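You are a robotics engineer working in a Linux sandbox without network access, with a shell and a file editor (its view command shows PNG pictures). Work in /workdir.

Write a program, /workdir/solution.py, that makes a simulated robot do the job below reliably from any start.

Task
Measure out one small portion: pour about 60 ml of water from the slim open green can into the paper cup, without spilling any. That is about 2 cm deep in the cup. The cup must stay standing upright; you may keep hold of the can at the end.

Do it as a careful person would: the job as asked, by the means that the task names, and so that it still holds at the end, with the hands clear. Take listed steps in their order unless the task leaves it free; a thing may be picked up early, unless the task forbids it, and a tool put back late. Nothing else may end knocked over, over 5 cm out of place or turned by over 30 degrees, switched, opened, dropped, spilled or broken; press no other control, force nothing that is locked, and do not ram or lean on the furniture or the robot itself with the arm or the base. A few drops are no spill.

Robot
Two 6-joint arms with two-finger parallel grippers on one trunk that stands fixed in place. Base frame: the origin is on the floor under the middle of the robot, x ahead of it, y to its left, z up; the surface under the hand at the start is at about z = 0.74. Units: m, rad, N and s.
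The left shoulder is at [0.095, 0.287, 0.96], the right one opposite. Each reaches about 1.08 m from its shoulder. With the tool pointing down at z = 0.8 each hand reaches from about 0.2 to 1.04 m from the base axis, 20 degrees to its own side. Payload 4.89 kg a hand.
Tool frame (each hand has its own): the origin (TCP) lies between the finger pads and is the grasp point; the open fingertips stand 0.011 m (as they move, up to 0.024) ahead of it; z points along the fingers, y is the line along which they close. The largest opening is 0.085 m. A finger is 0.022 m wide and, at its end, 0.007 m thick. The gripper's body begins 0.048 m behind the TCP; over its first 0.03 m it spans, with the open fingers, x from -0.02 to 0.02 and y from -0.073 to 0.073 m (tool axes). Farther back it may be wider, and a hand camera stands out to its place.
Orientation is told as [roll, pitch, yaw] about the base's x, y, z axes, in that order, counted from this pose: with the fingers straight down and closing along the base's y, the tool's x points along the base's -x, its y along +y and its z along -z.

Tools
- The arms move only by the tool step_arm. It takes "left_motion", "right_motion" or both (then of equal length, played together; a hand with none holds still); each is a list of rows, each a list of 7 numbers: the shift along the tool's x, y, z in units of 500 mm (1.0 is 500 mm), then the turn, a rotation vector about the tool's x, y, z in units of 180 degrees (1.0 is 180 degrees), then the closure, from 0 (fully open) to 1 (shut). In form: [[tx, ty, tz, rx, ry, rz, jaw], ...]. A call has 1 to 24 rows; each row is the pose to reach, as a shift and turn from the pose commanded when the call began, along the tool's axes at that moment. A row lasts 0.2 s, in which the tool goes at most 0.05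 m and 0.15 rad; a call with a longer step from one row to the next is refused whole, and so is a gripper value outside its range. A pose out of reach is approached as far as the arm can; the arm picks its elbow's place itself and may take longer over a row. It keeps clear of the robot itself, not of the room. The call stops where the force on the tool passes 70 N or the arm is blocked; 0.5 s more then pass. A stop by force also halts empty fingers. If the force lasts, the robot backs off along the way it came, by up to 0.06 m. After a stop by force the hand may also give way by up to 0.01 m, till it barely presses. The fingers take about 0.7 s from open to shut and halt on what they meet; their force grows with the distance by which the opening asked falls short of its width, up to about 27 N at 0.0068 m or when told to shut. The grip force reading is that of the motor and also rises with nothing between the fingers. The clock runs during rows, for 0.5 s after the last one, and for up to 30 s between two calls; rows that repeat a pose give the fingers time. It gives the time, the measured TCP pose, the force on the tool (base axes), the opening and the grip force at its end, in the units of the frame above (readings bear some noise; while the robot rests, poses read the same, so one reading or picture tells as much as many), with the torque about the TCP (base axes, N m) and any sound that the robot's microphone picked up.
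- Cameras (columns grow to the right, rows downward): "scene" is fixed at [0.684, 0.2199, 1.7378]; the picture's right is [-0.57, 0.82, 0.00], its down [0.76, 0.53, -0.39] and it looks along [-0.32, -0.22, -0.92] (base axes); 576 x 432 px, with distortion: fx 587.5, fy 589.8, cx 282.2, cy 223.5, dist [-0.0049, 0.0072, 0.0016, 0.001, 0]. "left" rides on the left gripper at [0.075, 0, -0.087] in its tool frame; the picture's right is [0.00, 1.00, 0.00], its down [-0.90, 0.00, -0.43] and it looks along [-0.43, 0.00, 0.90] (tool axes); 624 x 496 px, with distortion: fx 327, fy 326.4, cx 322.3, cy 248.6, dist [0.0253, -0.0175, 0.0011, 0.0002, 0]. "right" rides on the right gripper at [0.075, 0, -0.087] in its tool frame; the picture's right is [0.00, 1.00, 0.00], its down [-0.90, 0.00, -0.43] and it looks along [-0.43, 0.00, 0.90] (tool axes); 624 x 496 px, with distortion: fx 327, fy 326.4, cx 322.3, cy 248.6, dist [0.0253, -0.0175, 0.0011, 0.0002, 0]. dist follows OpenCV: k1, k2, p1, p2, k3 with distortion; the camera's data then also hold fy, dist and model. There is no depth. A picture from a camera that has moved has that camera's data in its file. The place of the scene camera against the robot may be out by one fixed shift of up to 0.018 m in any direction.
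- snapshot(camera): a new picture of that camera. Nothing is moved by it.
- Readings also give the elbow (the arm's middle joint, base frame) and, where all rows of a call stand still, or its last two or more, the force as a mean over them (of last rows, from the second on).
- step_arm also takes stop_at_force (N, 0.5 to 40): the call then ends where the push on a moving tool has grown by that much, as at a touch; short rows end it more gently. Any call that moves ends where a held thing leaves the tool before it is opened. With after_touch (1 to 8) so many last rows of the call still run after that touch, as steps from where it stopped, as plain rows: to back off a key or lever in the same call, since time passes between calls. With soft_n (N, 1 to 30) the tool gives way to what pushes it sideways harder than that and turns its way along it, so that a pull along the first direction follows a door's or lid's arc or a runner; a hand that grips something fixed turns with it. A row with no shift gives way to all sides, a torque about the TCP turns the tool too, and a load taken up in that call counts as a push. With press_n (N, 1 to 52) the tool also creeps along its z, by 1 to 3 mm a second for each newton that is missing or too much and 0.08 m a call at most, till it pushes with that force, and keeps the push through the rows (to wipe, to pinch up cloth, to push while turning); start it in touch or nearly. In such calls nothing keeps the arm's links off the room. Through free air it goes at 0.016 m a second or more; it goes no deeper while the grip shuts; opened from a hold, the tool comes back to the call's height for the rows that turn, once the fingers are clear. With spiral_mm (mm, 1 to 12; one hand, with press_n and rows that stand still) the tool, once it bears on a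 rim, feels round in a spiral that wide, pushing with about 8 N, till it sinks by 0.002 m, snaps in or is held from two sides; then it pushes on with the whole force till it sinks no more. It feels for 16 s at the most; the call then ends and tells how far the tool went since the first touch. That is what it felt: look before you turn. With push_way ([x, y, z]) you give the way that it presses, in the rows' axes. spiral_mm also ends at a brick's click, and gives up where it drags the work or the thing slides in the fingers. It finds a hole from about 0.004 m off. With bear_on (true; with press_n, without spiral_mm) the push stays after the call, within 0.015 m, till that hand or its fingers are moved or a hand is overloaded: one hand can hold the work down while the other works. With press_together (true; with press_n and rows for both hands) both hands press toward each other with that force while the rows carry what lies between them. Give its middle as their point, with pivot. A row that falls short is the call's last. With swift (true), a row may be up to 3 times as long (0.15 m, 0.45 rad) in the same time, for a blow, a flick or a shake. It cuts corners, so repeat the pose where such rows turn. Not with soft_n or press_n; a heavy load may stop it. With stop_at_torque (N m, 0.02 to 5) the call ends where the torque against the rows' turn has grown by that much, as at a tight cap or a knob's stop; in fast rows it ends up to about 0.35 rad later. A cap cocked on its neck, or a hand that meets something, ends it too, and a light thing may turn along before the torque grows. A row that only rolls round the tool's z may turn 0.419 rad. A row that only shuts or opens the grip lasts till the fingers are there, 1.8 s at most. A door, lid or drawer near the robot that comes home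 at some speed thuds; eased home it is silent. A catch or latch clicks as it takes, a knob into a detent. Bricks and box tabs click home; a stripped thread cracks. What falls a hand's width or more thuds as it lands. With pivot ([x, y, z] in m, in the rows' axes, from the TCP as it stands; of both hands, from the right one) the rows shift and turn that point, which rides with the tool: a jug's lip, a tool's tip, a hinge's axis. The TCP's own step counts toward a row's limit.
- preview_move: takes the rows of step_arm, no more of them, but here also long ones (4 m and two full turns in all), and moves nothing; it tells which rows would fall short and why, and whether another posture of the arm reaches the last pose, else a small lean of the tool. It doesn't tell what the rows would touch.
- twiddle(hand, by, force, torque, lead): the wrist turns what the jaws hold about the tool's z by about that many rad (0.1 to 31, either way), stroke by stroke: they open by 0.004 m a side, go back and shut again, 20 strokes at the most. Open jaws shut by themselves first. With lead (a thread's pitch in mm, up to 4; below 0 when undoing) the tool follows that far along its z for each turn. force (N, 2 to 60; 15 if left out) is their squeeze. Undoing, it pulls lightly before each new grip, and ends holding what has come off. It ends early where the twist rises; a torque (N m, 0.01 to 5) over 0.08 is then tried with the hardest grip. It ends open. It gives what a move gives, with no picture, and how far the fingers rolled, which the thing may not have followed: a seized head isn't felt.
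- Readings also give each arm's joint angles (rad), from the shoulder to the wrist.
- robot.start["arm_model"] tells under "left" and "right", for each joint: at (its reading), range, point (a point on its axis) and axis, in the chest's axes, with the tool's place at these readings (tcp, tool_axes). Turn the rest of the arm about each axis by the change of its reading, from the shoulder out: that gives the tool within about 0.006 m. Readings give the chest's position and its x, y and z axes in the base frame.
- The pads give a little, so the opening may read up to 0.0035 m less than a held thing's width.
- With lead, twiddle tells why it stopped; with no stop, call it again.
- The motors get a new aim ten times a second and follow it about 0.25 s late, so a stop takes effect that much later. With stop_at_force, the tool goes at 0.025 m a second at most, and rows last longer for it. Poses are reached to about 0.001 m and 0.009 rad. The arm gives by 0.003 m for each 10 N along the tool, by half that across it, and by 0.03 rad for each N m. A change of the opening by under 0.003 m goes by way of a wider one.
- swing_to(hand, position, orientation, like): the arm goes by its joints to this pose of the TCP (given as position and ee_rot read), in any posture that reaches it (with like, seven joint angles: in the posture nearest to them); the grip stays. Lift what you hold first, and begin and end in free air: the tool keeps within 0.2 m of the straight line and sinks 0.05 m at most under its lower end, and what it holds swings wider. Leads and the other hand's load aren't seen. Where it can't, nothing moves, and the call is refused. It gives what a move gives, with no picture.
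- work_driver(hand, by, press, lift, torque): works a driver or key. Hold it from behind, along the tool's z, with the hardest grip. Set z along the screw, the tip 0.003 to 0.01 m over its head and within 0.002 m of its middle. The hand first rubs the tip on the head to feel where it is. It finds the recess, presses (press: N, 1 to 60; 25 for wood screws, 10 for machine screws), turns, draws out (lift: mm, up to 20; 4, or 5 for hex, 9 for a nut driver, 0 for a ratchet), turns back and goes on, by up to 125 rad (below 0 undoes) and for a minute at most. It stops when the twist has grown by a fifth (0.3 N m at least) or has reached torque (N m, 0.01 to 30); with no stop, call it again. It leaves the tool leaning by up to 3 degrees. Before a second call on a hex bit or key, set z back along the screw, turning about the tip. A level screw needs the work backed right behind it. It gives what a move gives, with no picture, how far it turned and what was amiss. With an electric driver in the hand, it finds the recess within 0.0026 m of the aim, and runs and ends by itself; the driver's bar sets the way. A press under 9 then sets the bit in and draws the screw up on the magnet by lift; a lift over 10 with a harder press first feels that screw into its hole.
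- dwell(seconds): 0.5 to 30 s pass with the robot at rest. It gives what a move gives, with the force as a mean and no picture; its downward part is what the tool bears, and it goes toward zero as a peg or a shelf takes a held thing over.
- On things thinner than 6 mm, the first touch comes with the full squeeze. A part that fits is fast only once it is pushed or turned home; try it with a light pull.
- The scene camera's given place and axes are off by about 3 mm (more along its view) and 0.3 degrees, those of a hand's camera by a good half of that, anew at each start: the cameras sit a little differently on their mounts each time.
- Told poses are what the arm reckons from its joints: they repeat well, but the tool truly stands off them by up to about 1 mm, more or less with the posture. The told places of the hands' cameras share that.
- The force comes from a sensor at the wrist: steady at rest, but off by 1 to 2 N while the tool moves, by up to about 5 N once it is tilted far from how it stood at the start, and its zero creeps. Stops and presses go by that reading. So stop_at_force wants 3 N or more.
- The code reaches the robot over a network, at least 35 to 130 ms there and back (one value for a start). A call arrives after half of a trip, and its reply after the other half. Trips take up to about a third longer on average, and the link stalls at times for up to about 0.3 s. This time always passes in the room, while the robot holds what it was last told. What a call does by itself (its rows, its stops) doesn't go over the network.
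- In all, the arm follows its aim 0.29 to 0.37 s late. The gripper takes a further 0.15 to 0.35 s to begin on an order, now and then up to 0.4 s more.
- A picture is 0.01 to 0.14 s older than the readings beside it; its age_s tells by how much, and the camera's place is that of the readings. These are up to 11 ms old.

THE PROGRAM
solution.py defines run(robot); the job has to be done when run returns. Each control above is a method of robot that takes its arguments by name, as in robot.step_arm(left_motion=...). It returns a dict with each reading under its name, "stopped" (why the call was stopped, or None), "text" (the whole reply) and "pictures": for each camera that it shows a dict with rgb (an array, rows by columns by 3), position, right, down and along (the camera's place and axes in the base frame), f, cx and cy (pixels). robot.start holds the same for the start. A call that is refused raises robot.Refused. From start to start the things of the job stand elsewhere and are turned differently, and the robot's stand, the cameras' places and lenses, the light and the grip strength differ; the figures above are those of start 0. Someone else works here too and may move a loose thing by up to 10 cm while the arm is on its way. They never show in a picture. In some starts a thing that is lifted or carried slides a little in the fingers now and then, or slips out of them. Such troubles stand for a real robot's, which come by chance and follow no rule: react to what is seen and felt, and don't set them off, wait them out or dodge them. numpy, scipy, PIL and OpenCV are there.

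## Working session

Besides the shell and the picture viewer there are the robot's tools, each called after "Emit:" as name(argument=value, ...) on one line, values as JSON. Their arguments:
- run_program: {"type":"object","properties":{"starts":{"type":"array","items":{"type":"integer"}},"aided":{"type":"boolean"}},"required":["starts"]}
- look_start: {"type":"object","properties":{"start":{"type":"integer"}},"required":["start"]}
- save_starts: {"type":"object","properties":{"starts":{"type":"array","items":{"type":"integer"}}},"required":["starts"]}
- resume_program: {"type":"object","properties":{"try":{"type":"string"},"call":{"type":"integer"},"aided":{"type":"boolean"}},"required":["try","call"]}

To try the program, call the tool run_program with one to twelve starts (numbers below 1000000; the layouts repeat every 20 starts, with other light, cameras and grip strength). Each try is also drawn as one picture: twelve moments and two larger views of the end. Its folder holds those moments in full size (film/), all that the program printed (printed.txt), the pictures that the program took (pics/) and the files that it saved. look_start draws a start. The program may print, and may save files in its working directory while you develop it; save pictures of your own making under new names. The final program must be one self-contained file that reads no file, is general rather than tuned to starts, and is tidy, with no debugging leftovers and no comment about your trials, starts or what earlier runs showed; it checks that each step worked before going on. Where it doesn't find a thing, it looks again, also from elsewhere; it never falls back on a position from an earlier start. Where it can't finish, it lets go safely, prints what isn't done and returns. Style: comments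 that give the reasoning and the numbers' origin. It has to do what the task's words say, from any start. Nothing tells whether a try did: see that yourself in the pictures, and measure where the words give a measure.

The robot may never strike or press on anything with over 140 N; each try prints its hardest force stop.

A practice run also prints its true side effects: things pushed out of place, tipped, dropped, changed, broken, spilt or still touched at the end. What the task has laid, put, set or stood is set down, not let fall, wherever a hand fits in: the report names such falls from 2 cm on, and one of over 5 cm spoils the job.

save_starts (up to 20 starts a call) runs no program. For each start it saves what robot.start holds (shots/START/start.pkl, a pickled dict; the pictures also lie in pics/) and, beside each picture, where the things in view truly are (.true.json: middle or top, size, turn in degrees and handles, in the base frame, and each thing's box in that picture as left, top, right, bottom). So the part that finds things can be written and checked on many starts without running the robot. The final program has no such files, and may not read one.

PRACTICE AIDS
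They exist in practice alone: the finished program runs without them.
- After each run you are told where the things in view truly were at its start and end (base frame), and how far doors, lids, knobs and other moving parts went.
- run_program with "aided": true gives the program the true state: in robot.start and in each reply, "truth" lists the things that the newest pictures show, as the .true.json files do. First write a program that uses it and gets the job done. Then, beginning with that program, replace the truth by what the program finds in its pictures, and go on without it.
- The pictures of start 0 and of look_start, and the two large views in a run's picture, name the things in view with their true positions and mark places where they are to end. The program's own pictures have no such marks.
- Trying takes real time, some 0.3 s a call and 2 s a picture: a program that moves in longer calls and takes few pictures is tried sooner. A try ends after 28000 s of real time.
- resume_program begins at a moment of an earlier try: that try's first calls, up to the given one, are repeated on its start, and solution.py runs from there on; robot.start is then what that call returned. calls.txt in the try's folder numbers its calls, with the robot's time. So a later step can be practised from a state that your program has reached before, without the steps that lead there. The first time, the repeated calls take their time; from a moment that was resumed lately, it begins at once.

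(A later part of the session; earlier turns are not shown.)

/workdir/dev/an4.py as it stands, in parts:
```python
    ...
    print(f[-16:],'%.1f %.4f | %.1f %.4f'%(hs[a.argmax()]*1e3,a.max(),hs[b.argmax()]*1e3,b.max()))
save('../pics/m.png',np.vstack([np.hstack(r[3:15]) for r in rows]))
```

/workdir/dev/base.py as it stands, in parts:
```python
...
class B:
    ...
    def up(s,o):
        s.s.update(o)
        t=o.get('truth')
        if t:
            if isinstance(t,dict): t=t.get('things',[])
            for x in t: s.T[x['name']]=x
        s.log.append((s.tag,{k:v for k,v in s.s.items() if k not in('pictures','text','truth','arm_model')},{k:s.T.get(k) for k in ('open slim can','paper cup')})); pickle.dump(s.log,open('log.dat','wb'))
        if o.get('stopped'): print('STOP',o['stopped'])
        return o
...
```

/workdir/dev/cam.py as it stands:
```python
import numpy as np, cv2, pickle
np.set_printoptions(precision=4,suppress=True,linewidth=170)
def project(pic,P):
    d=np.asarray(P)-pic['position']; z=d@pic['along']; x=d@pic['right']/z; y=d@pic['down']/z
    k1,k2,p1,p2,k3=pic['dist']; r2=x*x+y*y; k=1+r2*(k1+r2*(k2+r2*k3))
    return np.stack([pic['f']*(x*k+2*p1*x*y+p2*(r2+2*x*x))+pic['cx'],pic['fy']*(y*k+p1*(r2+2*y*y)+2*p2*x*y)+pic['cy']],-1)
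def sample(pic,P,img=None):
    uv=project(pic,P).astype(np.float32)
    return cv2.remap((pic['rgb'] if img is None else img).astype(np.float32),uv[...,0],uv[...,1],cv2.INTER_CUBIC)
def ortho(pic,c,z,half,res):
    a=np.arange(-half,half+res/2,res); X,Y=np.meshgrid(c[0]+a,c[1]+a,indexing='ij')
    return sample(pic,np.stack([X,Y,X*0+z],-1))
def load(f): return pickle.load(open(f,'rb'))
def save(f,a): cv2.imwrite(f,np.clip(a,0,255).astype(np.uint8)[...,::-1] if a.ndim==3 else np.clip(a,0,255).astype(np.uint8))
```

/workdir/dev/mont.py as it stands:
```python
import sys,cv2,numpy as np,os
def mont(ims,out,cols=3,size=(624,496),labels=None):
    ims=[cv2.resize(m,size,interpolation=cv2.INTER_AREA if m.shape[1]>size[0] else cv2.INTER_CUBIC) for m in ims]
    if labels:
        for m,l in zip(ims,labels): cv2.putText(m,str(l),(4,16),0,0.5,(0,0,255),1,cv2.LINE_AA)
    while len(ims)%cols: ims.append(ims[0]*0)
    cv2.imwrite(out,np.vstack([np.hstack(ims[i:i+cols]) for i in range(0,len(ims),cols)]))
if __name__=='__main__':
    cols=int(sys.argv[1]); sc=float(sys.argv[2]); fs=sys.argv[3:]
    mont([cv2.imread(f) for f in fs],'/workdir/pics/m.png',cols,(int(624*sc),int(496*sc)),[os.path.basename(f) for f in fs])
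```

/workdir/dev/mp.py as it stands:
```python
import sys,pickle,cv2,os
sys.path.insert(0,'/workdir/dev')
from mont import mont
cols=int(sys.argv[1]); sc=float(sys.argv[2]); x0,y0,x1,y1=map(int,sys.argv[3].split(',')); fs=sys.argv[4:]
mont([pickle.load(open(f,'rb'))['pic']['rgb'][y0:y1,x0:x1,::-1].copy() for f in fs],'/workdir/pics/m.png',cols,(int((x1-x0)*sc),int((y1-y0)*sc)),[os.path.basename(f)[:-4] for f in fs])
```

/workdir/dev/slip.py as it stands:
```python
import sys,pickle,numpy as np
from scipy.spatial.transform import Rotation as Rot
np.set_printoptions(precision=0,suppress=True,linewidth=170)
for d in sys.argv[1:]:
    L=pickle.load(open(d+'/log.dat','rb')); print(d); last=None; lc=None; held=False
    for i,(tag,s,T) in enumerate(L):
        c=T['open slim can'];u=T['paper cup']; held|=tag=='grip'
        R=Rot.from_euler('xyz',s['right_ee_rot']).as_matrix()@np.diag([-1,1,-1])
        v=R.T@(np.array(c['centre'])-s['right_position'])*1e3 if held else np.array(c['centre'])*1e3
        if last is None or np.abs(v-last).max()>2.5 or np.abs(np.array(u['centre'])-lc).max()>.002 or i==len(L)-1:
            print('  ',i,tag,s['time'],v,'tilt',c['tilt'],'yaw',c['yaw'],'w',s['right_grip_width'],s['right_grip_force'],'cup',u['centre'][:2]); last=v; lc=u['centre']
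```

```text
truly, parts that move: back sanitizer bottle pump slides from 0 (shut) to 13 (open) mm: -0 at the start, -0 to -0 on the way, -0 at the end; front sanitizer bottle pump slides from 0 (shut) to 13 (open) mm: -0 at the start, -0 to -0 on the way, -0 at the end; escape key slides from 0 (shut) to 3 (open) mm: 0 at the start, 0 to 0 on the way, 0 at the end; tick key slides from 0 (shut) to 3 (open) mm: 0 at the start, 0 to 0 on the way, 0 at the end; function one key slides from 0 (shut) to 3 (open) mm: 0 at the start, 0 to 0 on the way, 0 at the end; one key slides from 0 (shut) to 3 (open) mm: 0 at the start, 0 to 0 on the way, 0 at the end; tab key slides from 0 (shut) to 3 (open) mm: 0 at the start, 0 to 0 on the way, 0 at the end; function two key slides from 0 (shut) to 3 (open) mm: 0 at the start, 0 to 0 on the way, 0 at the end
watch 0 0

start 12: the program ran to its end; ended at 81 s after 63 calls; force stops 0; side effects: spilled 3 ml, and the words allow no drop; picture: runs/006_start12/film.png
truly, at the start (base frame, m): open slim can middle [0.664, -0.03, 0.817], turned -143.0 degrees; paper cup middle [0.402, 0.25, 0.796], turned 99.0 degrees; back sanitizer bottle pump middle [0.529, 0.42, 0.942], slid to -0.0 (shut 0.0, open 0.013); front sanitizer bottle pump middle [0.5, 0.511, 0.95], slid to -0.0 (shut 0.0, open 0.013); back sanitizer bottle middle [0.533, 0.421, 0.831], turned -160.0 degrees; front sanitizer bottle middle [0.497, 0.509, 0.835], turned 172.0 degrees; space key middle [0.639, 0.049, 0.754], slid to 0.0 (shut 0.0, open 0.003); second alt key middle [0.698, 0.009, 0.754], slid to 0.0 (shut 0.0, open 0.003); system key middle [0.718, -0.005, 0.754], slid to 0.0 (shut 0.0, open 0.003); letter n key middle [0.664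, 0.055, 0.755], slid to 0.0 (shut 0.0, open 0.003); letter m key middle [0.679, 0.044, 0.755], slid to 0.0 (shut 0.0, open 0.003); letter b key middle [0.648, 0.066, 0.755], slid to 0.0 (shut 0.0, open 0.003); alt key middle [0.58, 0.089, 0.754], slid to 0.0 (shut 0.0, open 0.003); comma key middle [0.695, 0.034, 0.755], slid to 0.0 (shut 0.0, open 0.003); letter v key middle [0.632, 0.076, 0.755], slid to 0.0 (shut 0.0, open 0.003); point key middle [0.711, 0.023, 0.755], slid to 0.0 (shut 0.0, open 0.003)
truly, at the end (base frame, m): open slim can middle [0.518, 0.098, 0.855], turned -143.0 degrees; paper cup middle [0.402, 0.25, 0.796], turned 99.0 degrees; control key middle [0.541, 0.116, 0.754], slid to 0.0 (shut 0.0, open 0.003); function key middle [0.561, 0.102, 0.754], slid to 0.0 (shut 0.0, open 0.003); shift key middle [0.56, 0.126, 0.755], slid to 0.0 (shut 0.0, open 0.003); alt key middle [0.58, 0.089, 0.754], slid to 0.0 (shut 0.0, open 0.003); caps key middle [0.566, 0.144, 0.756], slid to 0.0 (shut 0.0, open 0.003); letter z key middle [0.585, 0.109, 0.755], slid to 0.0 (shut 0.0, open 0.003); letter a key middle [0.588, 0.13, 0.756], slid to 0.0 (shut 0.0, open 0.003); tab key middle [0.575, 0.161, 0.757], slid to 0.0 (shut 0.0, open 0.003); letter x key middle [0.601, 0.098, 0.755], slid to 0.0 (shut 0.0, open 0.003); letter s key middle [0.604, 0.119, 0.756], slid to 0.0 (shut 0.0, open 0.003); letter q key middle [0.595, 0.148, 0.757], slid to 0.0 (shut 0.0, open 0.003); letter w key middle [0.61, 0.137, 0.757], slid to 0.0 (shut 0.0, open 0.003); letter c key middle [0.617, 0.087, 0.755], slid to 0.0 (shut 0.0, open 0.003); tick key middle [0.582, 0.18, 0.758], slid to 0.0 (shut 0.0, open 0.003)
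truly, parts that move: back sanitizer bottle pump slides from 0 (shut) to 13 (open) mm: -0 at the start, -0 to -0 on the way, -0 at the end; front sanitizer bottle pump slides from 0 (shut) to 13 (open) mm: -0 at the start, -0 to -0 on the way, -0 at the end; space key slides from 0 (shut) to 3 (open) mm: 0 at the start, 0 to 0 on the way, 0 at the end; second alt key slides from 0 (shut) to 3 (open) mm: 0 at the start, 0 to 0 on the way, 0 at the end; system key slides from 0 (shut) to 3 (open) mm: 0 at the start, 0 to 0 on the way, 0 at the end; letter n key slides from 0 (shut) to 3 (open) mm: 0 at the start, 0 to 0 on the way, 0 at the end; letter m key slides from 0 (shut) to 3 (open) mm: 0 at the start, 0 to 0 on the way, 0 at the end; letter b key slides from 0 (shut) to 3 (open) mm: 0 at the start, 0 to 0 on the way, 0 at the end
watch 0 0

start 15: the program ran to its end; ended at 88 s after 63 calls; force stops 0; side effects: none; picture: runs/006_start15/film.png
truly, at the start (base frame, m): open slim can middle [0.664, -0.129, 0.817], turned -143.0 degrees; paper cup middle [0.382, 0.179, 0.796], turned -170.0 degrees; back sanitizer bottle pump middle [0.529, 0.32, 0.942], slid to -0.0 (shut 0.0, open 0.013); front sanitizer bottle pump middle [0.5, 0.412, 0.95], slid to -0.0 (shut 0.0, open 0.013); back sanitizer bottle middle [0.532, 0.322, 0.831], turned -160.0 degrees; front sanitizer bottle middle [0.497, 0.409, 0.835], turned 172.0 degrees; marker cap middle [0.53, 0.219, 0.75], turned 46.0 degrees; marker middle [0.563, 0.185, 0.749], turned 46.0 degrees; escape key middle [0.594, 0.098, 0.759], slid to 0.0 (shut 0.0, open 0.003); space key middle [0.639, -0.051, 0.754], slid to 0.0 (shut 0.0, open 0.003); tick key middle [0.582, 0.08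, 0.758], slid to 0.0 (shut 0.0, open 0.003); plastic fork middle [0.636, 0.138, 0.744], turned 139.0 degrees; alt key middle [0.58, -0.011, 0.754], slid to 0.0 (shut 0.0, open 0.003); function one key middle [0.626, 0.077, 0.759], slid to 0.0 (shut 0.0, open 0.003); one key middle [0.597, 0.069, 0.758], slid to 0.0 (shut 0.0, open 0.003); letter v key middle [0.632, -0.023, 0.755], slid to 0.0 (shut 0.0, open 0.003)
truly, at the end (base frame, m): open slim can middle [0.493, 0.025, 0.873], turned -143.0 degrees; paper cup middle [0.382, 0.179, 0.796], turned -170.0 degrees; control key middle [0.541, 0.016, 0.754], slid to 0.0 (shut 0.0, open 0.003); shift key middle [0.56, 0.026, 0.755], slid to 0.0 (shut 0.0, open 0.003); caps key middle [0.566, 0.044, 0.756], slid to 0.0 (shut 0.0, open 0.003); function key middle [0.561, 0.002, 0.754], slid to 0.0 (shut 0.0, open 0.003); tab key middle [0.575, 0.062, 0.757], slid to 0.0 (shut 0.0, open 0.003); letter a key middle [0.588, 0.03, 0.756], slid to 0.0 (shut 0.0, open 0.003); letter z key middle [0.585, 0.009, 0.755], slid to 0.0 (shut 0.0, open 0.003); alt key middle [0.58, -0.011, 0.754], slid to 0.0 (shut 0.0, open 0.003); tick key middle [0.582, 0.08, 0.758], slid to 0.0 (shut 0.0, open 0.003); letter q key middle [0.595, 0.048, 0.757], slid to 0.0 (shut 0.0, open 0.003); one key middle [0.597, 0.069, 0.758], slid to 0.0 (shut 0.0, open 0.003); letter s key middle [0.604, 0.019, 0.756], slid to 0.0 (shut 0.0, open 0.003); letter x key middle [0.601, -0.002, 0.755], slid to 0.0 (shut 0.0, open 0.003); letter w key middle [0.61, 0.037, 0.757], slid to 0.0 (shut 0.0, open 0.003)
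truly, parts that move: back sanitizer bottle pump slides from 0 (shut) to 13 (open) mm: -0 at the start, -0 to -0 on the way, -0 at the end; front sanitizer bottle pump slides from 0 (shut) to 13 (open) mm: -0 at the start, -0 to -0 on the way, -0 at the end; escape key slides from 0 (shut) to 3 (open) mm: 0 at the start, 0 to 0 on the way, 0 at the end; space key slides from 0 (shut) to 3 (open) mm: 0 at the start, 0 to 0 on the way, 0 at the end; tick key slides from 0 (shut) to 3 (open) mm: 0 at the start, 0 to 0 on the way, 0 at the end; alt key slides from 0 (shut) to 3 (open) mm: 0 at the start, 0 to 0 on the way, 0 at the end; function one key slides from 0 (shut) to 3 (open) mm: 0 at the start, 0 to 0 on the way, 0 at the end; one key slides from 0 (shut) to 3 (open) mm: 0 at the start, 0 to 0 on the way, 0 at the end
watch 0 0
```

```bash
cd /workdir/dev; sed -i "s/,'cup',u\['centre'\]\[:2\])/,*(['cup',u['centre'][:2]] if lc is None or np.abs(np.array(u['centre'])-lc).max()>.002 else []))/" slip.py; python3 slip.py ../runs/006_start* | grep -v "0 start"; cd ../runs; python3 /workdir/dev/mp.py 3 .8 0,0,624,496 006_start12/*_8[15]_right.pkl 006_start12/*_85_left.pkl 006_start15/*_8[15]_right.pkl 006_start15/*_85_left.pkl
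```

```text
../runs/006_start1
   16 grip 17.8 [-3. -1. -3.] tilt 0 yaw -143.0 w 0.0529 12.8
   21 carry 23.9 [-8. -1. -4.] tilt 3 yaw -143.0 w 0.0529 12.3
   62 back 83.7 [-8. -1. -4.] tilt 3 yaw -143.0 w 0.0529 12.1
../runs/006_start10
   16 grip 20.2 [-2. -0. -3.] tilt 0 yaw -143.0 w 0.0528 11.2
   62 back 88.2 [-3. -0. -3.] tilt 0 yaw -132.0 w 0.0528 10.7
../runs/006_start11
   16 grip 18.1 [-3.  0. -3.] tilt 0 yaw -144.0 w 0.0529 11.8
   62 back 83.2 [-4.  0. -3.] tilt 1 yaw -144.0 w 0.0529 10.3
../runs/006_start12
   16 grip 17.0 [-3. -0. -2.] tilt 0 yaw -143.0 w 0.0532 11.4
   18 lift2 20.1 [-20.  -0.   3.] tilt 0 yaw -144.0 w 0.0529 10.5
   62 back 81.0 [-20.   0.   3.] tilt 0 yaw -143.0 w 0.0529 10.5
../runs/006_start15
   16 grip 18.9 [-2. -0. -3.] tilt 0 yaw -143.0 w 0.0529 19.3
   62 back 87.2 [-2. -0. -4.] tilt 0 yaw -143.0 w 0.0529 19.2
../runs/006_start2
   16 grip 17.9 [-2. -0. -4.] tilt 0 yaw -142.0 w 0.0529 13.6
   18 lift2 21.1 [-22.  -0.   5.] tilt 0 yaw -144.0 w 0.0524 18.3
   59 back 80.3 [-25.  -0.   3.] tilt 60 yaw -142.0 w 0.0524 16.8
   62 back 82.8 [-24.   0.   3.] tilt 1 yaw -143.0 w 0.0524 17.3
../runs/006_start3
   16 grip 19.4 [-3.  0. -3.] tilt 0 yaw -143.0 w 0.0529 11.0
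   62 back 86.3 [-3. -0. -3.] tilt 1 yaw -143.0 w 0.0529 10.9
../runs/006_start4
   16 grip 18.4 [-4. -0. -2.] tilt 0 yaw -143.0 w 0.0528 11.9
   23 tilt 29.0 [-8.  0. -4.] tilt 60 yaw -138.0 w 0.0528 13.5
   62 back 84.6 [-8.  0. -4.] tilt 2 yaw -140.0 w 0.0528 12.7
../runs/006_start5
   16 grip 18.6 [-3. -0. -2.] tilt 0 yaw -143.0 w 0.0531 7.7
   62 back 86.7 [-3. -0. -2.] tilt 0 yaw -143.0 w 0.0531 9.6
../runs/006_start6
   16 grip 18.8 [-2. -0. -3.] tilt 0 yaw -143.0 w 0.0528 11.2
   62 back 87.5 [-3. -0. -3.] tilt 0 yaw -113.0 w 0.0528 16.3
../runs/006_start8
   16 grip 19.1 [-2. -0. -2.] tilt 0 yaw -144.0 w 0.0529 15.1
   62 back 86.6 [-2. -0. -3.] tilt 0 yaw -125.0 w 0.0529 14.2
../runs/006_start9
   16 grip 18.8 [-3.  1. -3.] tilt 0 yaw -144.0 w 0.0532 8.7
   23 tilt 29.2 [-9.  0. -3.] tilt 59 yaw -141.0 w 0.0528 7.8
   26 over 31.5 [-13.  -1.  -3.] tilt 59 yaw -140.0 w 0.0528 7.9
   59 back 82.4 [-18.   0.  -5.] tilt 60 yaw -139.0 w 0.0528 7.3
   62 back 84.9 [-17.   1.  -5.] tilt 5 yaw -143.0 w 0.0528 7.4
```

View /workdir/pics/m.png

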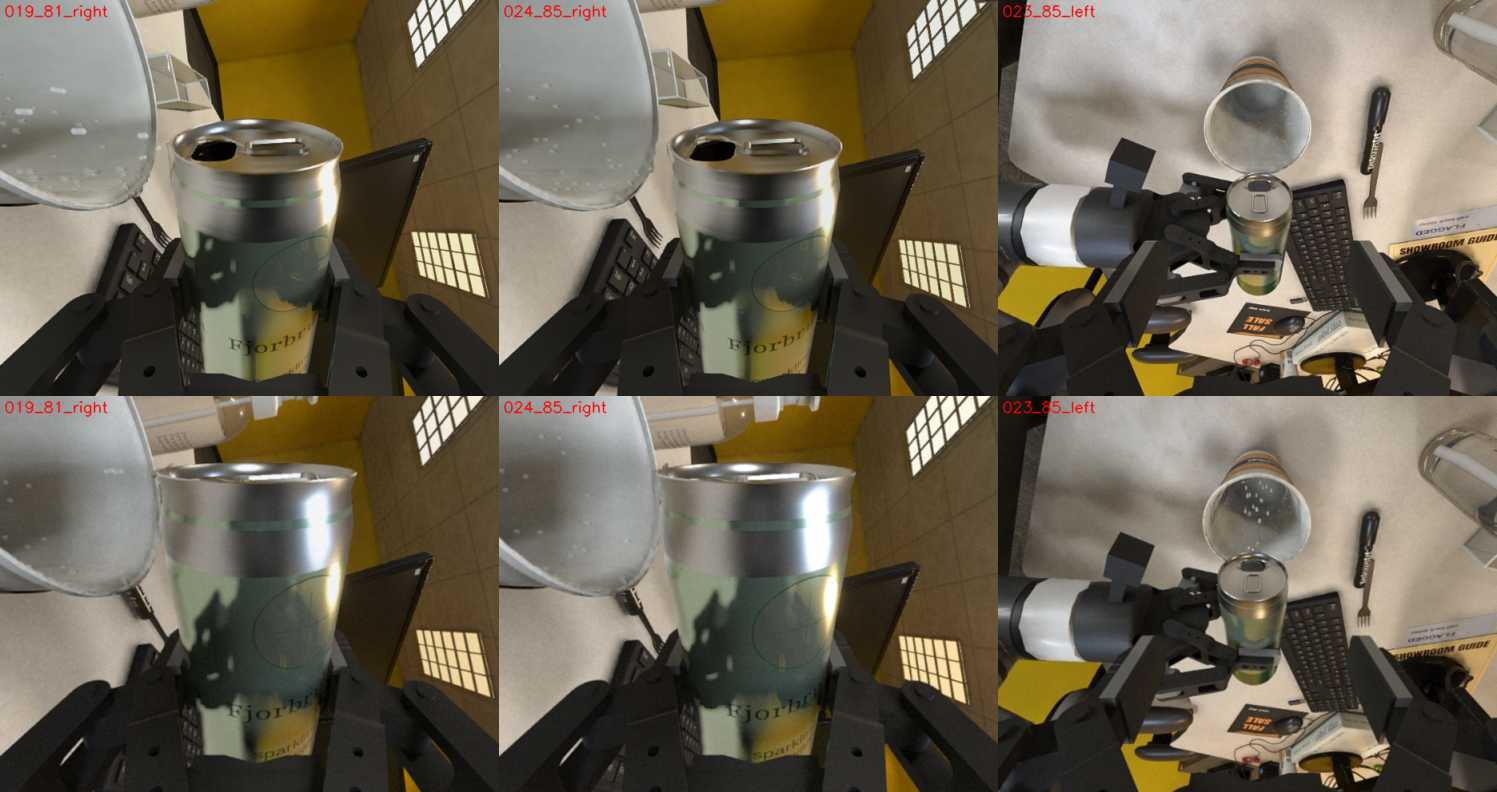

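Emit:
save_starts(starts=[20,21,22,23,24,25,26,27,28,29,30,31,32,33,34,35,36,37,38,39])

```text
shots/20: start.pkl, pics/000_scene.true.json, pics/000_right.true.json, pics/000_left.true.json
shots/21: start.pkl, pics/000_scene.true.json, pics/000_right.true.json, pics/000_left.true.json
shots/22: start.pkl, pics/000_scene.true.json, pics/000_right.true.json, pics/000_left.true.json
shots/23: start.pkl, pics/000_scene.true.json, pics/000_right.true.json, pics/000_left.true.json
shots/24: start.pkl, pics/000_scene.true.json, pics/000_right.true.json, pics/000_left.true.json
shots/25: start.pkl, pics/000_scene.true.json, pics/000_right.true.json, pics/000_left.true.json
shots/26: start.pkl, pics/000_scene.true.json, pics/000_right.true.json, pics/000_left.true.json
shots/27: start.pkl, pics/000_scene.true.json, pics/000_right.true.json, pics/000_left.true.json
shots/28: start.pkl, pics/000_scene.true.json, pics/000_right.true.json, pics/000_left.true.json
shots/29: start.pkl, pics/000_scene.true.json, pics/000_right.true.json, pics/000_left.true.json
shots/30: start.pkl, pics/000_scene.true.json, pics/000_right.true.json, pics/000_left.true.json
shots/31: start.pkl, pics/000_scene.true.json, pics/000_right.true.json, pics/000_left.true.json
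shots/32: start.pkl, pics/000_scene.true.json, pics/000_right.true.json, pics/000_left.true.json
shots/33: start.pkl, pics/000_scene.true.json, pics/000_right.true.json, pics/000_left.true.json
shots/34: start.pkl, pics/000_scene.true.json, pics/000_right.true.json, pics/000_left.true.json
shots/35: start.pkl, pics/000_scene.true.json, pics/000_right.true.json, pics/000_left.true.json
shots/36: start.pkl, pics/000_scene.true.json, pics/000_right.true.json, pics/000_left.true.json
shots/37: start.pkl, pics/000_scene.true.json, pics/000_right.true.json, pics/000_left.true.json
shots/38: start.pkl, pics/000_scene.true.json, pics/000_right.true.json, pics/000_left.true.json
shots/39: start.pkl, pics/000_scene.true.json, pics/000_right.true.json, pics/000_left.true.json
```

```bash
cd /workdir/dev; cat > an5.py <<'E'
from cam import *
import glob
ims=[]
for f in ['../runs/006_start15/004_pre_right.pkl','../runs/006_start3/004_pre_right.pkl']:
    d=load(f);pic=d['pic'];c=np.array(d['T']['open slim can']['centre'])
    v=c-pic['position'];v[2]=0;v/=np.linalg.norm(v);s=np.array([v[1],-v[0],0])
    hs=np.arange(.165,-.01,-.0002);xs=np.arange(-.035,.035,.0002);H,X=np.meshgrid(hs,xs,indexing='ij')
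    P=np.array([c[0],c[1],.74])+X[...,None]*s+H[...,None]*[0,0,1]
    a=np.ascontiguousarray(sample(pic,P)); A=X/.028
    b=np.ascontiguousarray(sample(pic,np.array([c[0],c[1],.74])+.028*(np.sin(A)[...,None]*s-np.cos(A)[...,None]*v)+H[...,None]*[0,0,1]))
    for m in (a,b):
        for h in range(0,161,10): y=int((165-h)*5); cv2.line(m,(0,y),(12,y),(255,0,0)); cv2.putText(m,str(h),(14,y+4),0,.4,(255,0,0))
    for x in (-28,28): a[::4,175+x*5]=(255,0,0)
    ims+=[a,b]
save('../pics/m.png',np.hstack(ims))
for f in sorted(glob.glob('../runs/006_*/log.dat')):
    L=load(f); print(f[8:-8],[s['right_grip_force'] for t,s,T in L[16::5]])
print([ (round(load(f'../shots/{s}/start.pkl')['pictures']['right']['f'])) for s in range(20)], {load(f'../shots/{s}/start.pkl')['pictures']['right']['rgb'].shape for s in range(20)})
for s in range(0,20,4):
    st=load(f'../shots/{s}/start.pkl');print(np.array(st['pictures']['right']['position'])-st['right_position'],st['pictures']['right']['along'])
E
python3 an5.py
```

```text
006_start1 [12.8, 12.3, 12.2, 12.3, 12.9, 12.0, 12.4, 12.4, 12.5, 12.1]
006_start10 [11.2, 11.7, 12.0, 12.0, 11.4, 11.6, 11.5, 11.6, 11.6, 10.7]
006_start11 [11.8, 10.9, 11.4, 10.9, 10.5, 11.4, 10.9, 10.5, 10.9, 10.3]
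006_start12 [11.4, 10.0, 10.1, 10.2, 10.7, 10.6, 10.6, 10.4, 9.8, 10.5]
006_start15 [19.3, 19.5, 19.7, 19.2, 19.9, 19.5, 19.2, 19.2, 18.7, 19.2]
006_start2 [13.6, 18.0, 17.8, 17.9, 18.7, 18.2, 18.1, 18.1, 17.8, 17.3]
006_start3 [11.0, 10.9, 11.1, 11.4, 11.1, 10.7, 10.8, 10.7, 10.9, 10.9]
006_start4 [11.9, 14.4, 13.1, 13.2, 14.0, 13.3, 12.5, 13.6, 12.7, 12.7]
006_start5 [7.7, 9.4, 9.9, 9.9, 9.8, 9.7, 9.7, 9.8, 9.8, 9.6]
006_start6 [11.2, 16.7, 17.0, 17.0, 16.9, 16.8, 16.7, 16.2, 16.5, 16.3]
006_start8 [15.1, 15.4, 15.4, 15.0, 15.6, 15.3, 15.3, 14.6, 14.6, 14.2]
006_start9 [8.7, 8.3, 7.9, 7.6, 8.0, 7.8, 7.6, 8.2, 7.8, 7.4]
[327, 327, 327, 327, 327, 327, 327, 327, 327, 327, 327, 327, 327, 327, 327, 327, 327, 327, 327, 327] {(496, 624, 3)}
[-0.0748  0.0003  0.0867] [ 0.4304 -0.0011 -0.9026]
[-0.0747 -0.0004  0.087 ] [ 0.4291 -0.0005 -0.9033]
[-0.0745 -0.0002  0.0867] [ 0.4299 -0.     -0.9029]
[-0.0751  0.0003  0.0869] [ 0.4297 -0.0002 -0.9029]
[-0.0749  0.0007  0.0868] [ 0.431   0.001  -0.9024]
```

View /workdir/pics/m.png

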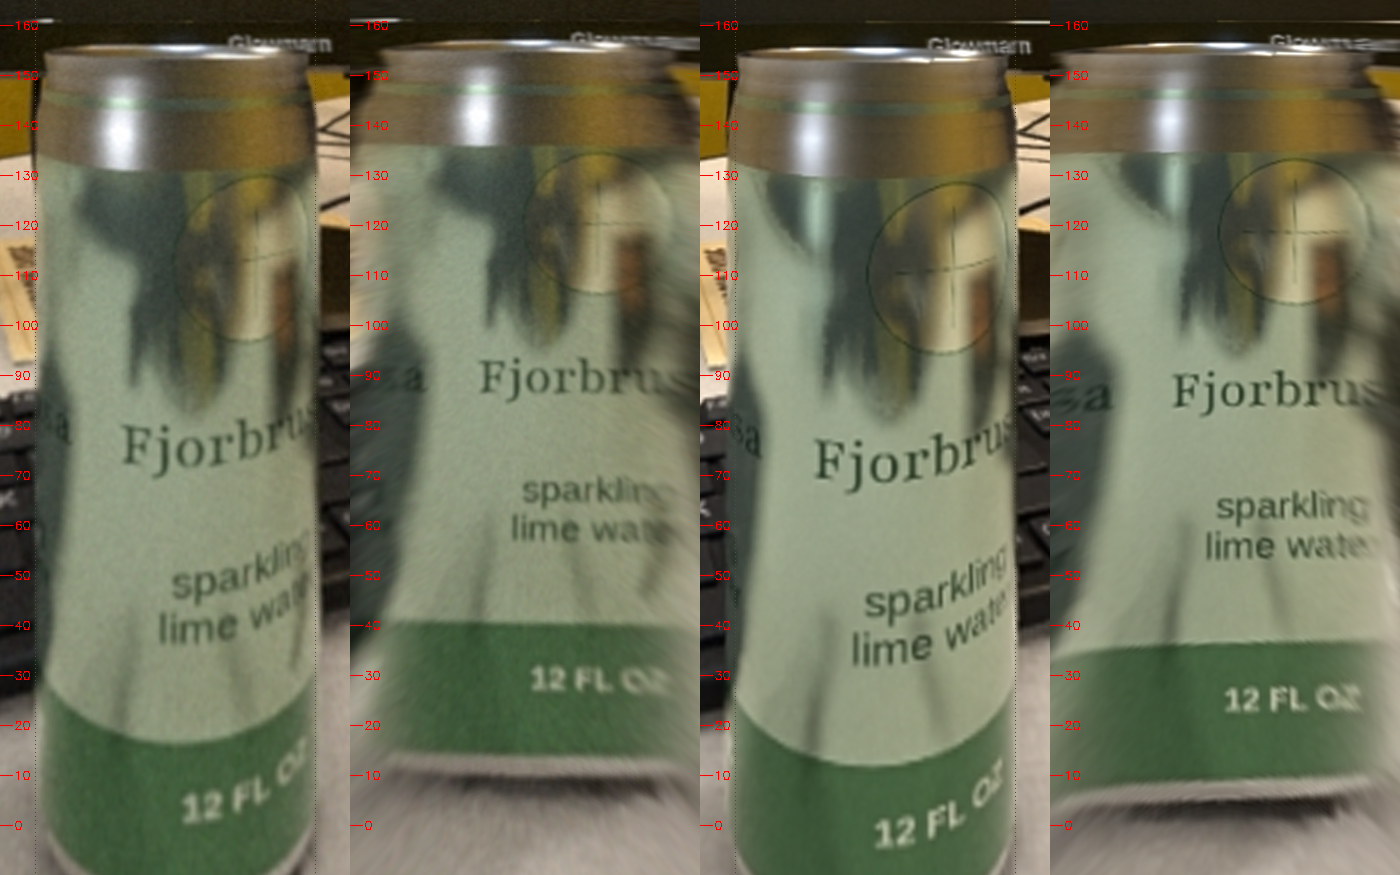

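```bash
cd /workdir/dev; cat > p1_head.py <<'E'
"""Pour about 60 ml of water from the slim green can into the paper cup.

The right hand takes the can from the side and rolls it over the cup in small steps.
The left camera looks into the cup and reads the depth off the far wall; the right
wrist weighs the can as a second measure. The right camera watches for the can sliding.
Lengths are in metres, angles in radians and volumes in millilitres.
"""
import itertools

import cv2
import numpy as np
from scipy import ndimage
from scipy.spatial.transform import Rotation

DEG = np.pi / 180
UP = np.array([0.0, 0.0, 1.0])

# From the description of the robot.
DESK = 0.74
TOOL_DOWN = np.diag([-1.0, 1.0, -1.0])      # tool axes at roll = pitch = yaw = 0
CAMERA = np.array([0.075, 0.0, -0.087])     # hand camera in the tool frame
OPENING = 0.085

# The can, measured in rectified pictures. Heights count from its foot.
CAN_HEIGHT, CAN_RADIUS, LID_RADIUS = 0.155, 0.028, 0.0265
DARK_BAND_TOP, PAINT_TOP, GREEN_RING = 0.038, 0.1355, 0.1465
HOLE_OFFSET = 0.0145                        # middle of the lid to middle of the hole

# The cup, measured likewise: a cone with a raised floor and an orange sleeve.
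CUP_HEIGHT, RIM_RADIUS, MOUTH_RADIUS = 0.111, 0.045, 0.0425
FLOOR_HEIGHT, FLOOR_RADIUS = 0.006, 0.029
FLARE = (MOUTH_RADIUS - FLOOR_RADIUS) / (CUP_HEIGHT - FLOOR_HEIGHT)
E
cat > p2_see.py <<'E'


# ---------------------------------------------------------------- geometry

def turn(vector):
    return Rotation.from_rotvec(vector).as_matrix()


def level(azimuth):
    """Horizontal unit vectors."""
    return np.stack([np.cos(azimuth), np.sin(azimuth), np.zeros_like(azimuth)], -1)


def azimuth_of(vector):
    return np.arctan2(vector[1], vector[0])


def unit(vectors):
    return vectors / (np.linalg.norm(vectors, axis=-1, keepdims=True) + 1e-12)


def wrap(angle):
    return (angle + np.pi) % (2 * np.pi) - np.pi


def on_desk(xy):
    xy = np.asarray(xy, float)[..., :2]
    return np.concatenate([xy, np.full_like(xy[..., :1], DESK)], -1)


def grid(middle, reach, step):
    axes = [m + s * np.arange(-round(r / s), round(r / s) + 1)
            for m, r, s in np.broadcast(middle, reach, step)]
    return np.stack(np.meshgrid(*axes, indexing="ij"), -1).reshape(-1, len(axes))


def peaks(points, scores, count, apart):
    """The best-scoring points that lie at least `apart` from each other."""
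    scores, found = scores.copy(), []
    while len(found) < count and np.isfinite(scores.max()):
        found.append(points[scores.argmax()])
        scores[np.linalg.norm(points - found[-1], axis=1) < apart] = -np.inf
    return found


def best_fit(score, middle, reach, step, count=3):
    """Maximise score(candidates, blur): on a grid with blurred pictures, then sharply
    around the grid's best peaks. Gives the best candidate and its score."""
    step = np.broadcast_to(step, np.shape(middle))
    points = grid(middle, reach, step)
    rough = np.concatenate([score(points[i:i + 2000], 2.0) for i in range(0, len(points), 2000)])
    fits = []
    for point in peaks(points, rough, count, 2.5 * step.max()):
        for finer in (step / 2, step / 4, step / 10):
            near = grid(point, 2 * finer, finer)
            scores = score(near, 0.0)
            point = near[scores.argmax()]
        fits.append((point, float(scores.max())))
    return max(fits, key=lambda fit: fit[1])


# ---------------------------------------------------------------- pictures

class View:
    """One picture, with maps of edges and colours that can be read at points in space."""

    def __init__(self, picture):
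        self.picture = picture
        self.eye = np.array(picture["position"], float)
        self.axes = np.array([picture[k] for k in ("right", "down", "along")], float).T
        # In logarithms, brightness and colour cast are offsets; the 12 tames dark grain.
        self.log = np.log(np.asarray(picture["rgb"], np.float32) + 12)
        soft = cv2.GaussianBlur(self.log, (0, 0), 0.8)
        # The brighter half of every view is mostly the pale desk: it serves as white.
        light = soft.mean(-1)
        soft = soft - np.median(soft[light >= np.median(light)], axis=0)
        red, green, blue = cv2.split(soft)
        dx, dy = (cv2.Sobel(soft, cv2.CV_32F, *way, scale=1 / 8) for way in ((1, 0), (0, 1)))
        xx, yy, xy = (dx * dx).mean(-1), (dy * dy).mean(-1), (dx * dy).mean(-1)
        # Edge direction as a doubled angle. Its strength levels off from 2 % a pixel on,
        # so that a white rim on a pale desk counts nearly as much as a black keyboard.
        size = np.sqrt(xx + yy) + 1e-6
        self.maps = {"edge": np.dstack([xx - yy, 2 * xy]) / (size * (size + 0.02))[..., None],
                     "light": soft.mean(-1), "green": green - np.maximum(red, blue),
                     "not red": green - red, "orange": red - blue}

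    def project(self, points):
        local = (points - self.eye) @ self.axes
        depth = np.maximum(local[..., 2], 1e-3)
        x, y = local[..., 0] / depth, local[..., 1] / depth
        k1, k2, p1, p2, k3 = self.picture.get("dist", [0] * 5)
        r2 = np.minimum(x * x + y * y, 2.0)     # the lens model holds only inside the picture
        radial = 1 + r2 * (k1 + r2 * (k2 + r2 * k3))
        u = x * radial + 2 * p1 * x * y + p2 * (r2 + 2 * x * x)
        v = y * radial + p1 * (r2 + 2 * y * y) + 2 * p2 * x * y
        f = self.picture["f"]
        return np.stack([f * u + self.picture["cx"],
                         self.picture.get("fy", f) * v + self.picture["cy"]], -1)

    @staticmethod
    def pick(image, pixels):
        """Values of an image at pixels (..., n, 2); zero outside of it."""
        rows = pixels.reshape(-1, pixels.shape[-2], 2).astype(np.float32)
        values = cv2.remap(image, rows, None, cv2.INTER_LINEAR)
        return values.reshape(pixels.shape[:-1] + image.shape[2:])

    def layer(self, name, blur):
        if blur and (name, blur) not in self.maps:
            self.maps[name, blur] = cv2.GaussianBlur(self.maps[name], (0, 0), blur)
        return self.maps[name, blur] if blur else self.maps[name]

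    def read(self, name, points, blur=0.0):
        return self.pick(self.layer(name, blur), self.project(points))

    def edge(self, curves, blur):
        """How well edges follow each curve (..., n, 3): 1 along it, -1 across it."""
        pixels = self.project(curves)
        x, y = np.moveaxis(unit(np.gradient(pixels, axis=-2)), -1, 0)
        field = self.pick(self.layer("edge", blur), pixels)
        return -(field[..., 0] * (x * x - y * y) + field[..., 1] * 2 * x * y).mean(-1)


class Round:
    """Candidate poses of a round thing, for tracing curves on it as a camera sees it."""

    NEAR = np.linspace(-65, 65, 14) * DEG       # angle 0 faces the camera
    FULL = np.linspace(-180, 180, 48, endpoint=False) * DEG

    def __init__(self, view, feet, axes=UP):
        self.feet, self.axes = feet[:, None], np.broadcast_to(axes, feet.shape)[:, None]
        across = np.cross(self.axes, view.eye - self.feet)
        self.distance = np.linalg.norm(across, axis=-1)
        self.across = unit(across)
        self.facing = np.cross(self.across, self.axes)

    def curve(self, height, radius, angle):
        height, radius, angle = (np.asarray(a)[..., None] for a in (height, radius, angle))
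        return (self.feet + height * self.axes
                + radius * (np.cos(angle) * self.facing + np.sin(angle) * self.across))

    def outline(self, heights, radius):
        angle = np.arccos(np.minimum(radius / (self.distance + 1e-9), 1))
        return [self.curve(heights, radius, side * angle) for side in (-1, 1)]


def share(values, full):
    """Mean of values, each counted from -1 to 1, so that no single glint decides."""
    return np.clip(values / full, -1, 1).mean(-1)


def can_score(view, feet, blur, axes=UP, close=False):
    """Likeness to the can, up to about 1. From close by, the hand hides its lower half."""
    can = Round(view, feet, axes)

    def hue(height):
        return view.read("not red", can.curve(height, CAN_RADIUS, can.NEAR), blur)

    heights = np.linspace(0.095 if close else 0.02, 0.135, 14)
    sides = np.mean([view.edge(side, blur) for side in can.outline(heights, CAN_RADIUS)], 0)
    rim = view.edge(can.curve(CAN_HEIGHT, LID_RADIUS, can.FULL), blur)
    paint_ends = share(hue(PAINT_TOP - 0.0015) - hue(PAINT_TOP + 0.0015), 0.12)
    if close:
        ring = hue(GREEN_RING) - np.maximum(hue(GREEN_RING - 0.003), hue(GREEN_RING + 0.003))
        return (2 * rim + sides + paint_ends + share(ring, 0.12)) / 5
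    body = can.curve(heights, CAN_RADIUS, np.resize([-0.6, 0.0, 0.6], len(heights)))
    paint = share(view.read("green", body, blur) - 0.03, 0.06)
    band = view.edge(can.curve(DARK_BAND_TOP, CAN_RADIUS, can.NEAR), blur)
    return (2 * rim + sides + paint_ends + band + 2 * paint) / 7


def cup_score(view, feet, blur):
    """Likeness to the cup seen from above: a round rim, pale inside, darker deep down."""
    cup = Round(view, feet)
    rim = view.edge(cup.curve(CUP_HEIGHT, RIM_RADIUS, cup.FULL), blur)
    lip = view.read("light", cup.curve(CUP_HEIGHT, 0.043, cup.FULL))
    deep = view.read("light", cup.curve(0.02, FLOOR_RADIUS, np.pi + cup.NEAR))
    shade = share(np.median(lip, axis=-1, keepdims=True) - deep, 0.25)
    return (4 * rim + shade + share(lip + 0.5, 0.3)) / 6


def sleeve_score(view, foot):
    """Share of the cup's near side on which its orange sleeve shows."""
    cup = Round(view, foot[None])
    heights = np.linspace(0.02, 0.09, 20)
    lines = [view.read("orange", cup.curve(heights, 0.031 + FLARE * heights, angle)).max()
             for angle in cup.NEAR / 2]
    return float(np.mean(np.array(lines) > 0.25))


def likely_places(views, score, count=3):
    """The best matches within the arms' reach, over all of these views, best first."""
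    points = on_desk(grid([0.55, 0.0], [0.42, 0.6], 0.005))
    found = []
    for view in views:
        pixels = view.project(points + 0.1 * UP)
        seen = points[np.all((pixels > 0) & (pixels < view.log.shape[1::-1]), axis=1)]
        if not len(seen):
            continue
        rough = np.concatenate([score(view, seen[i:i + 2000], 1.5)
                                for i in range(0, len(seen), 2000)])
        found += [fit_standing(view, score, peak, 0.005) for peak in peaks(seen, rough, 5, 0.04)]
    if not found:
        return []
    return peaks(np.array([f[0] for f in found]), np.array([f[1] for f in found]), count, 0.06)


def fit_standing(view, score, near, reach, **options):
    """Foot and score of an upright thing within `reach` of a place."""
    xy, value = best_fit(lambda points, blur: score(view, on_desk(points), blur, **options),
                         near[:2], reach, 0.0025)
    return on_desk(xy), value


def hole_darkness(view, foot):
    """For each whole degree of azimuth, how much darker than the rest the lid is there."""
    patch = grid([0.0, 0.0, 0.0], [0.005, 0.005, 0.0], 0.001)
    patch = patch[np.linalg.norm(patch, axis=1) < 0.0055]
    middles = foot + (CAN_HEIGHT - 0.003) * UP + HOLE_OFFSET * level(np.arange(360) * DEG)
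    light = view.read("light", middles[:, None] + patch).mean(-1)
    return ndimage.gaussian_filter1d(np.median(light) - light, 12, mode="wrap")
E
cat > t_rough.py <<'E'
exec(open('p1_head.py').read()+open('p2_see.py').read())
import pickle,json,time,sys
for s in range(int(sys.argv[1]),int(sys.argv[2])):
    st=pickle.load(open(f'../shots/{s}/start.pkl','rb')); T={t['name']:t for t in json.load(open(f'../shots/{s}/pics/000_scene.true.json'))['things']}
    t0=time.time(); V=[View(st['pictures'][c]) for c in ('scene','left','right')]; out=f'{s}'
    for n,sc in (('open slim can',can_score),('paper cup',cup_score)):
        P=likely_places(V,sc); c=on_desk(T[n]['centre'])
        out+=' | '+' '.join('%3.0f(%.2f)'%(np.linalg.norm(p-c)*1e3,max(sc(v,p[None],0)[0] for v in V)) for p in P)
    print(out,'%.1fs'%(time.time()-t0))
E
python3 t_rough.py 0 20 > /tmp/a & python3 t_rough.py 20 40 > /tmp/b; wait; cat /tmp/a /tmp/b
```

```text
0 |   3(0.57) 279(0.12) 561(0.08) |  10(0.72) 536(0.49) 556(0.48) 3.4s
1 |   2(0.56) 389(0.29) 470(0.09) |   8(0.77) 622(0.50) 303(0.49) 2.4s
2 |   3(0.65) 276(0.22)  74(0.05) |   6(0.80) 544(0.49) 239(0.48) 1.8s
3 |   3(0.60) 641(0.04) 297(0.02) |   1(0.79) 602(0.52) 585(0.50) 2.2s
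4 |   4(0.66) 182(0.07) 550(0.06) |  11(0.77) 627(0.50) 697(0.46) 2.1s
5 |   4(0.67) 464(0.15) 445(0.12) |  16(0.78) 638(0.52) 681(0.50) 2.6s
6 |   4(0.66) 553(0.05) 461(0.04) |   6(0.84) 705(0.49) 752(0.48) 2.0s
7 |   5(0.68) 293(0.30) 192(0.08) |  11(0.76) 554(0.48) 568(0.46) 1.8s
8 |   1(0.64) 423(0.10) 553(0.06) |   9(0.80) 690(0.47) 718(0.46) 1.8s
9 |   4(0.66)  78(0.07) 355(0.01) |  12(0.73) 599(0.53) 620(0.50) 2.7s
10 |   3(0.69) 407(0.07) 374(0.05) |   8(0.75) 669(0.47) 742(0.46) 1.8s
11 |   1(0.60) 414(0.30) 469(0.11) |  19(0.79) 342(0.50) 677(0.49) 2.0s
12 |   4(0.58) 382(0.18) 559(0.12) |   8(0.75) 610(0.50) 635(0.49) 2.2s
13 |   1(0.62) 301(0.30) 558(0.10) |   6(0.78) 253(0.59) 775(0.52) 2.0s
14 |   5(0.61) 467(0.12)  77(0.06) |  11(0.84) 764(0.50) 772(0.48) 2.5s
15 |   2(0.60) 406(0.17) 233(0.04) |   7(0.78) 640(0.53) 670(0.50) 2.1s
16 |   3(0.66) 334(0.08)  59(0.03) |  11(0.79) 606(0.53) 643(0.49) 2.3s
17 |   2(0.69) 258(0.04) 436(0.03) |   9(0.72) 531(0.52) 290(0.47) 2.2s
18 |   2(0.58) 384(0.13) 200(0.08) |  14(0.78) 203(0.55) 734(0.49) 2.0s
19 |   0(0.56) 554(0.12) 465(0.11) |  13(0.74) 220(0.50) 715(0.49) 2.2s
20 |   6(0.63) 293(0.13) 550(0.05) |  15(0.78) 558(0.50) 556(0.47) 3.6s
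21 |   3(0.58) 394(0.16) 464(0.11) |  15(0.79) 751(0.50) 636(0.49) 2.9s
22 |   3(0.44) 280(0.18) 470(0.10) |   6(0.74) 269(0.54) 635(0.54) 2.5s
23 |   1(0.52) 515(0.20)  66(0.04) |   2(0.80)  63(0.63) 605(0.51) 2.0s
24 |   2(0.69) 342(0.09) 457(0.04) |   9(0.78) 606(0.53) 676(0.45) 1.6s
25 |   1(0.57) 416(0.14) 233(0.03) |   8(0.77) 624(0.53) 666(0.49) 1.8s
26 |   2(0.69) 437(0.04)  82(0.02) |  12(0.84) 445(0.55) 722(0.50) 2.0s
27 |   5(0.53) 300(0.14) 434(0.02) |   6(0.82) 269(0.50) 558(0.50) 2.0s
28 |   0(0.67) 483(0.16) 533(0.09) |  20(0.82)  62(0.55) 709(0.51) 1.9s
29 |   1(0.52)  93(0.02) 452(0.02) |  11(0.75) 658(0.48) 598(0.47) 2.1s
30 |   2(0.54) 425(0.01) 378(0.01) |   8(0.79) 684(0.49) 695(0.49) 2.6s
31 |   6(0.61) 406(0.14) 562(0.13) |   7(0.80) 673(0.47)  60(0.46) 2.0s
32 |   3(0.63) 387(0.12) 470(0.11) |  10(0.75) 197(0.55) 628(0.51) 2.1s
33 |   3(0.67) 294(0.23) 551(0.07) |   9(0.80) 560(0.50) 547(0.46) 1.9s
34 |   3(0.56) 525(0.08) 550(0.04) |   8(0.85) 307(0.53) 744(0.50) 1.9s
35 |   2(0.60) 391(0.19) 560(0.11) |  13(0.77) 676(0.50) 745(0.46) 2.0s
36 |   2(0.69) 310(0.05) 467(0.04) |  14(0.76) 611(0.49) 286(0.49) 2.3s
37 |   3(0.61) 425(0.03) 261(0.02) |   2(0.80) 551(0.53) 524(0.50) 2.0s
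38 |   2(0.58) 465(0.10) 554(0.09) |   3(0.74) 643(0.48) 717(0.47) 2.0s
39 |   6(0.66)  83(0.17) 478(0.07) |   3(0.71) 205(0.61) 704(0.53) 2.8s
```

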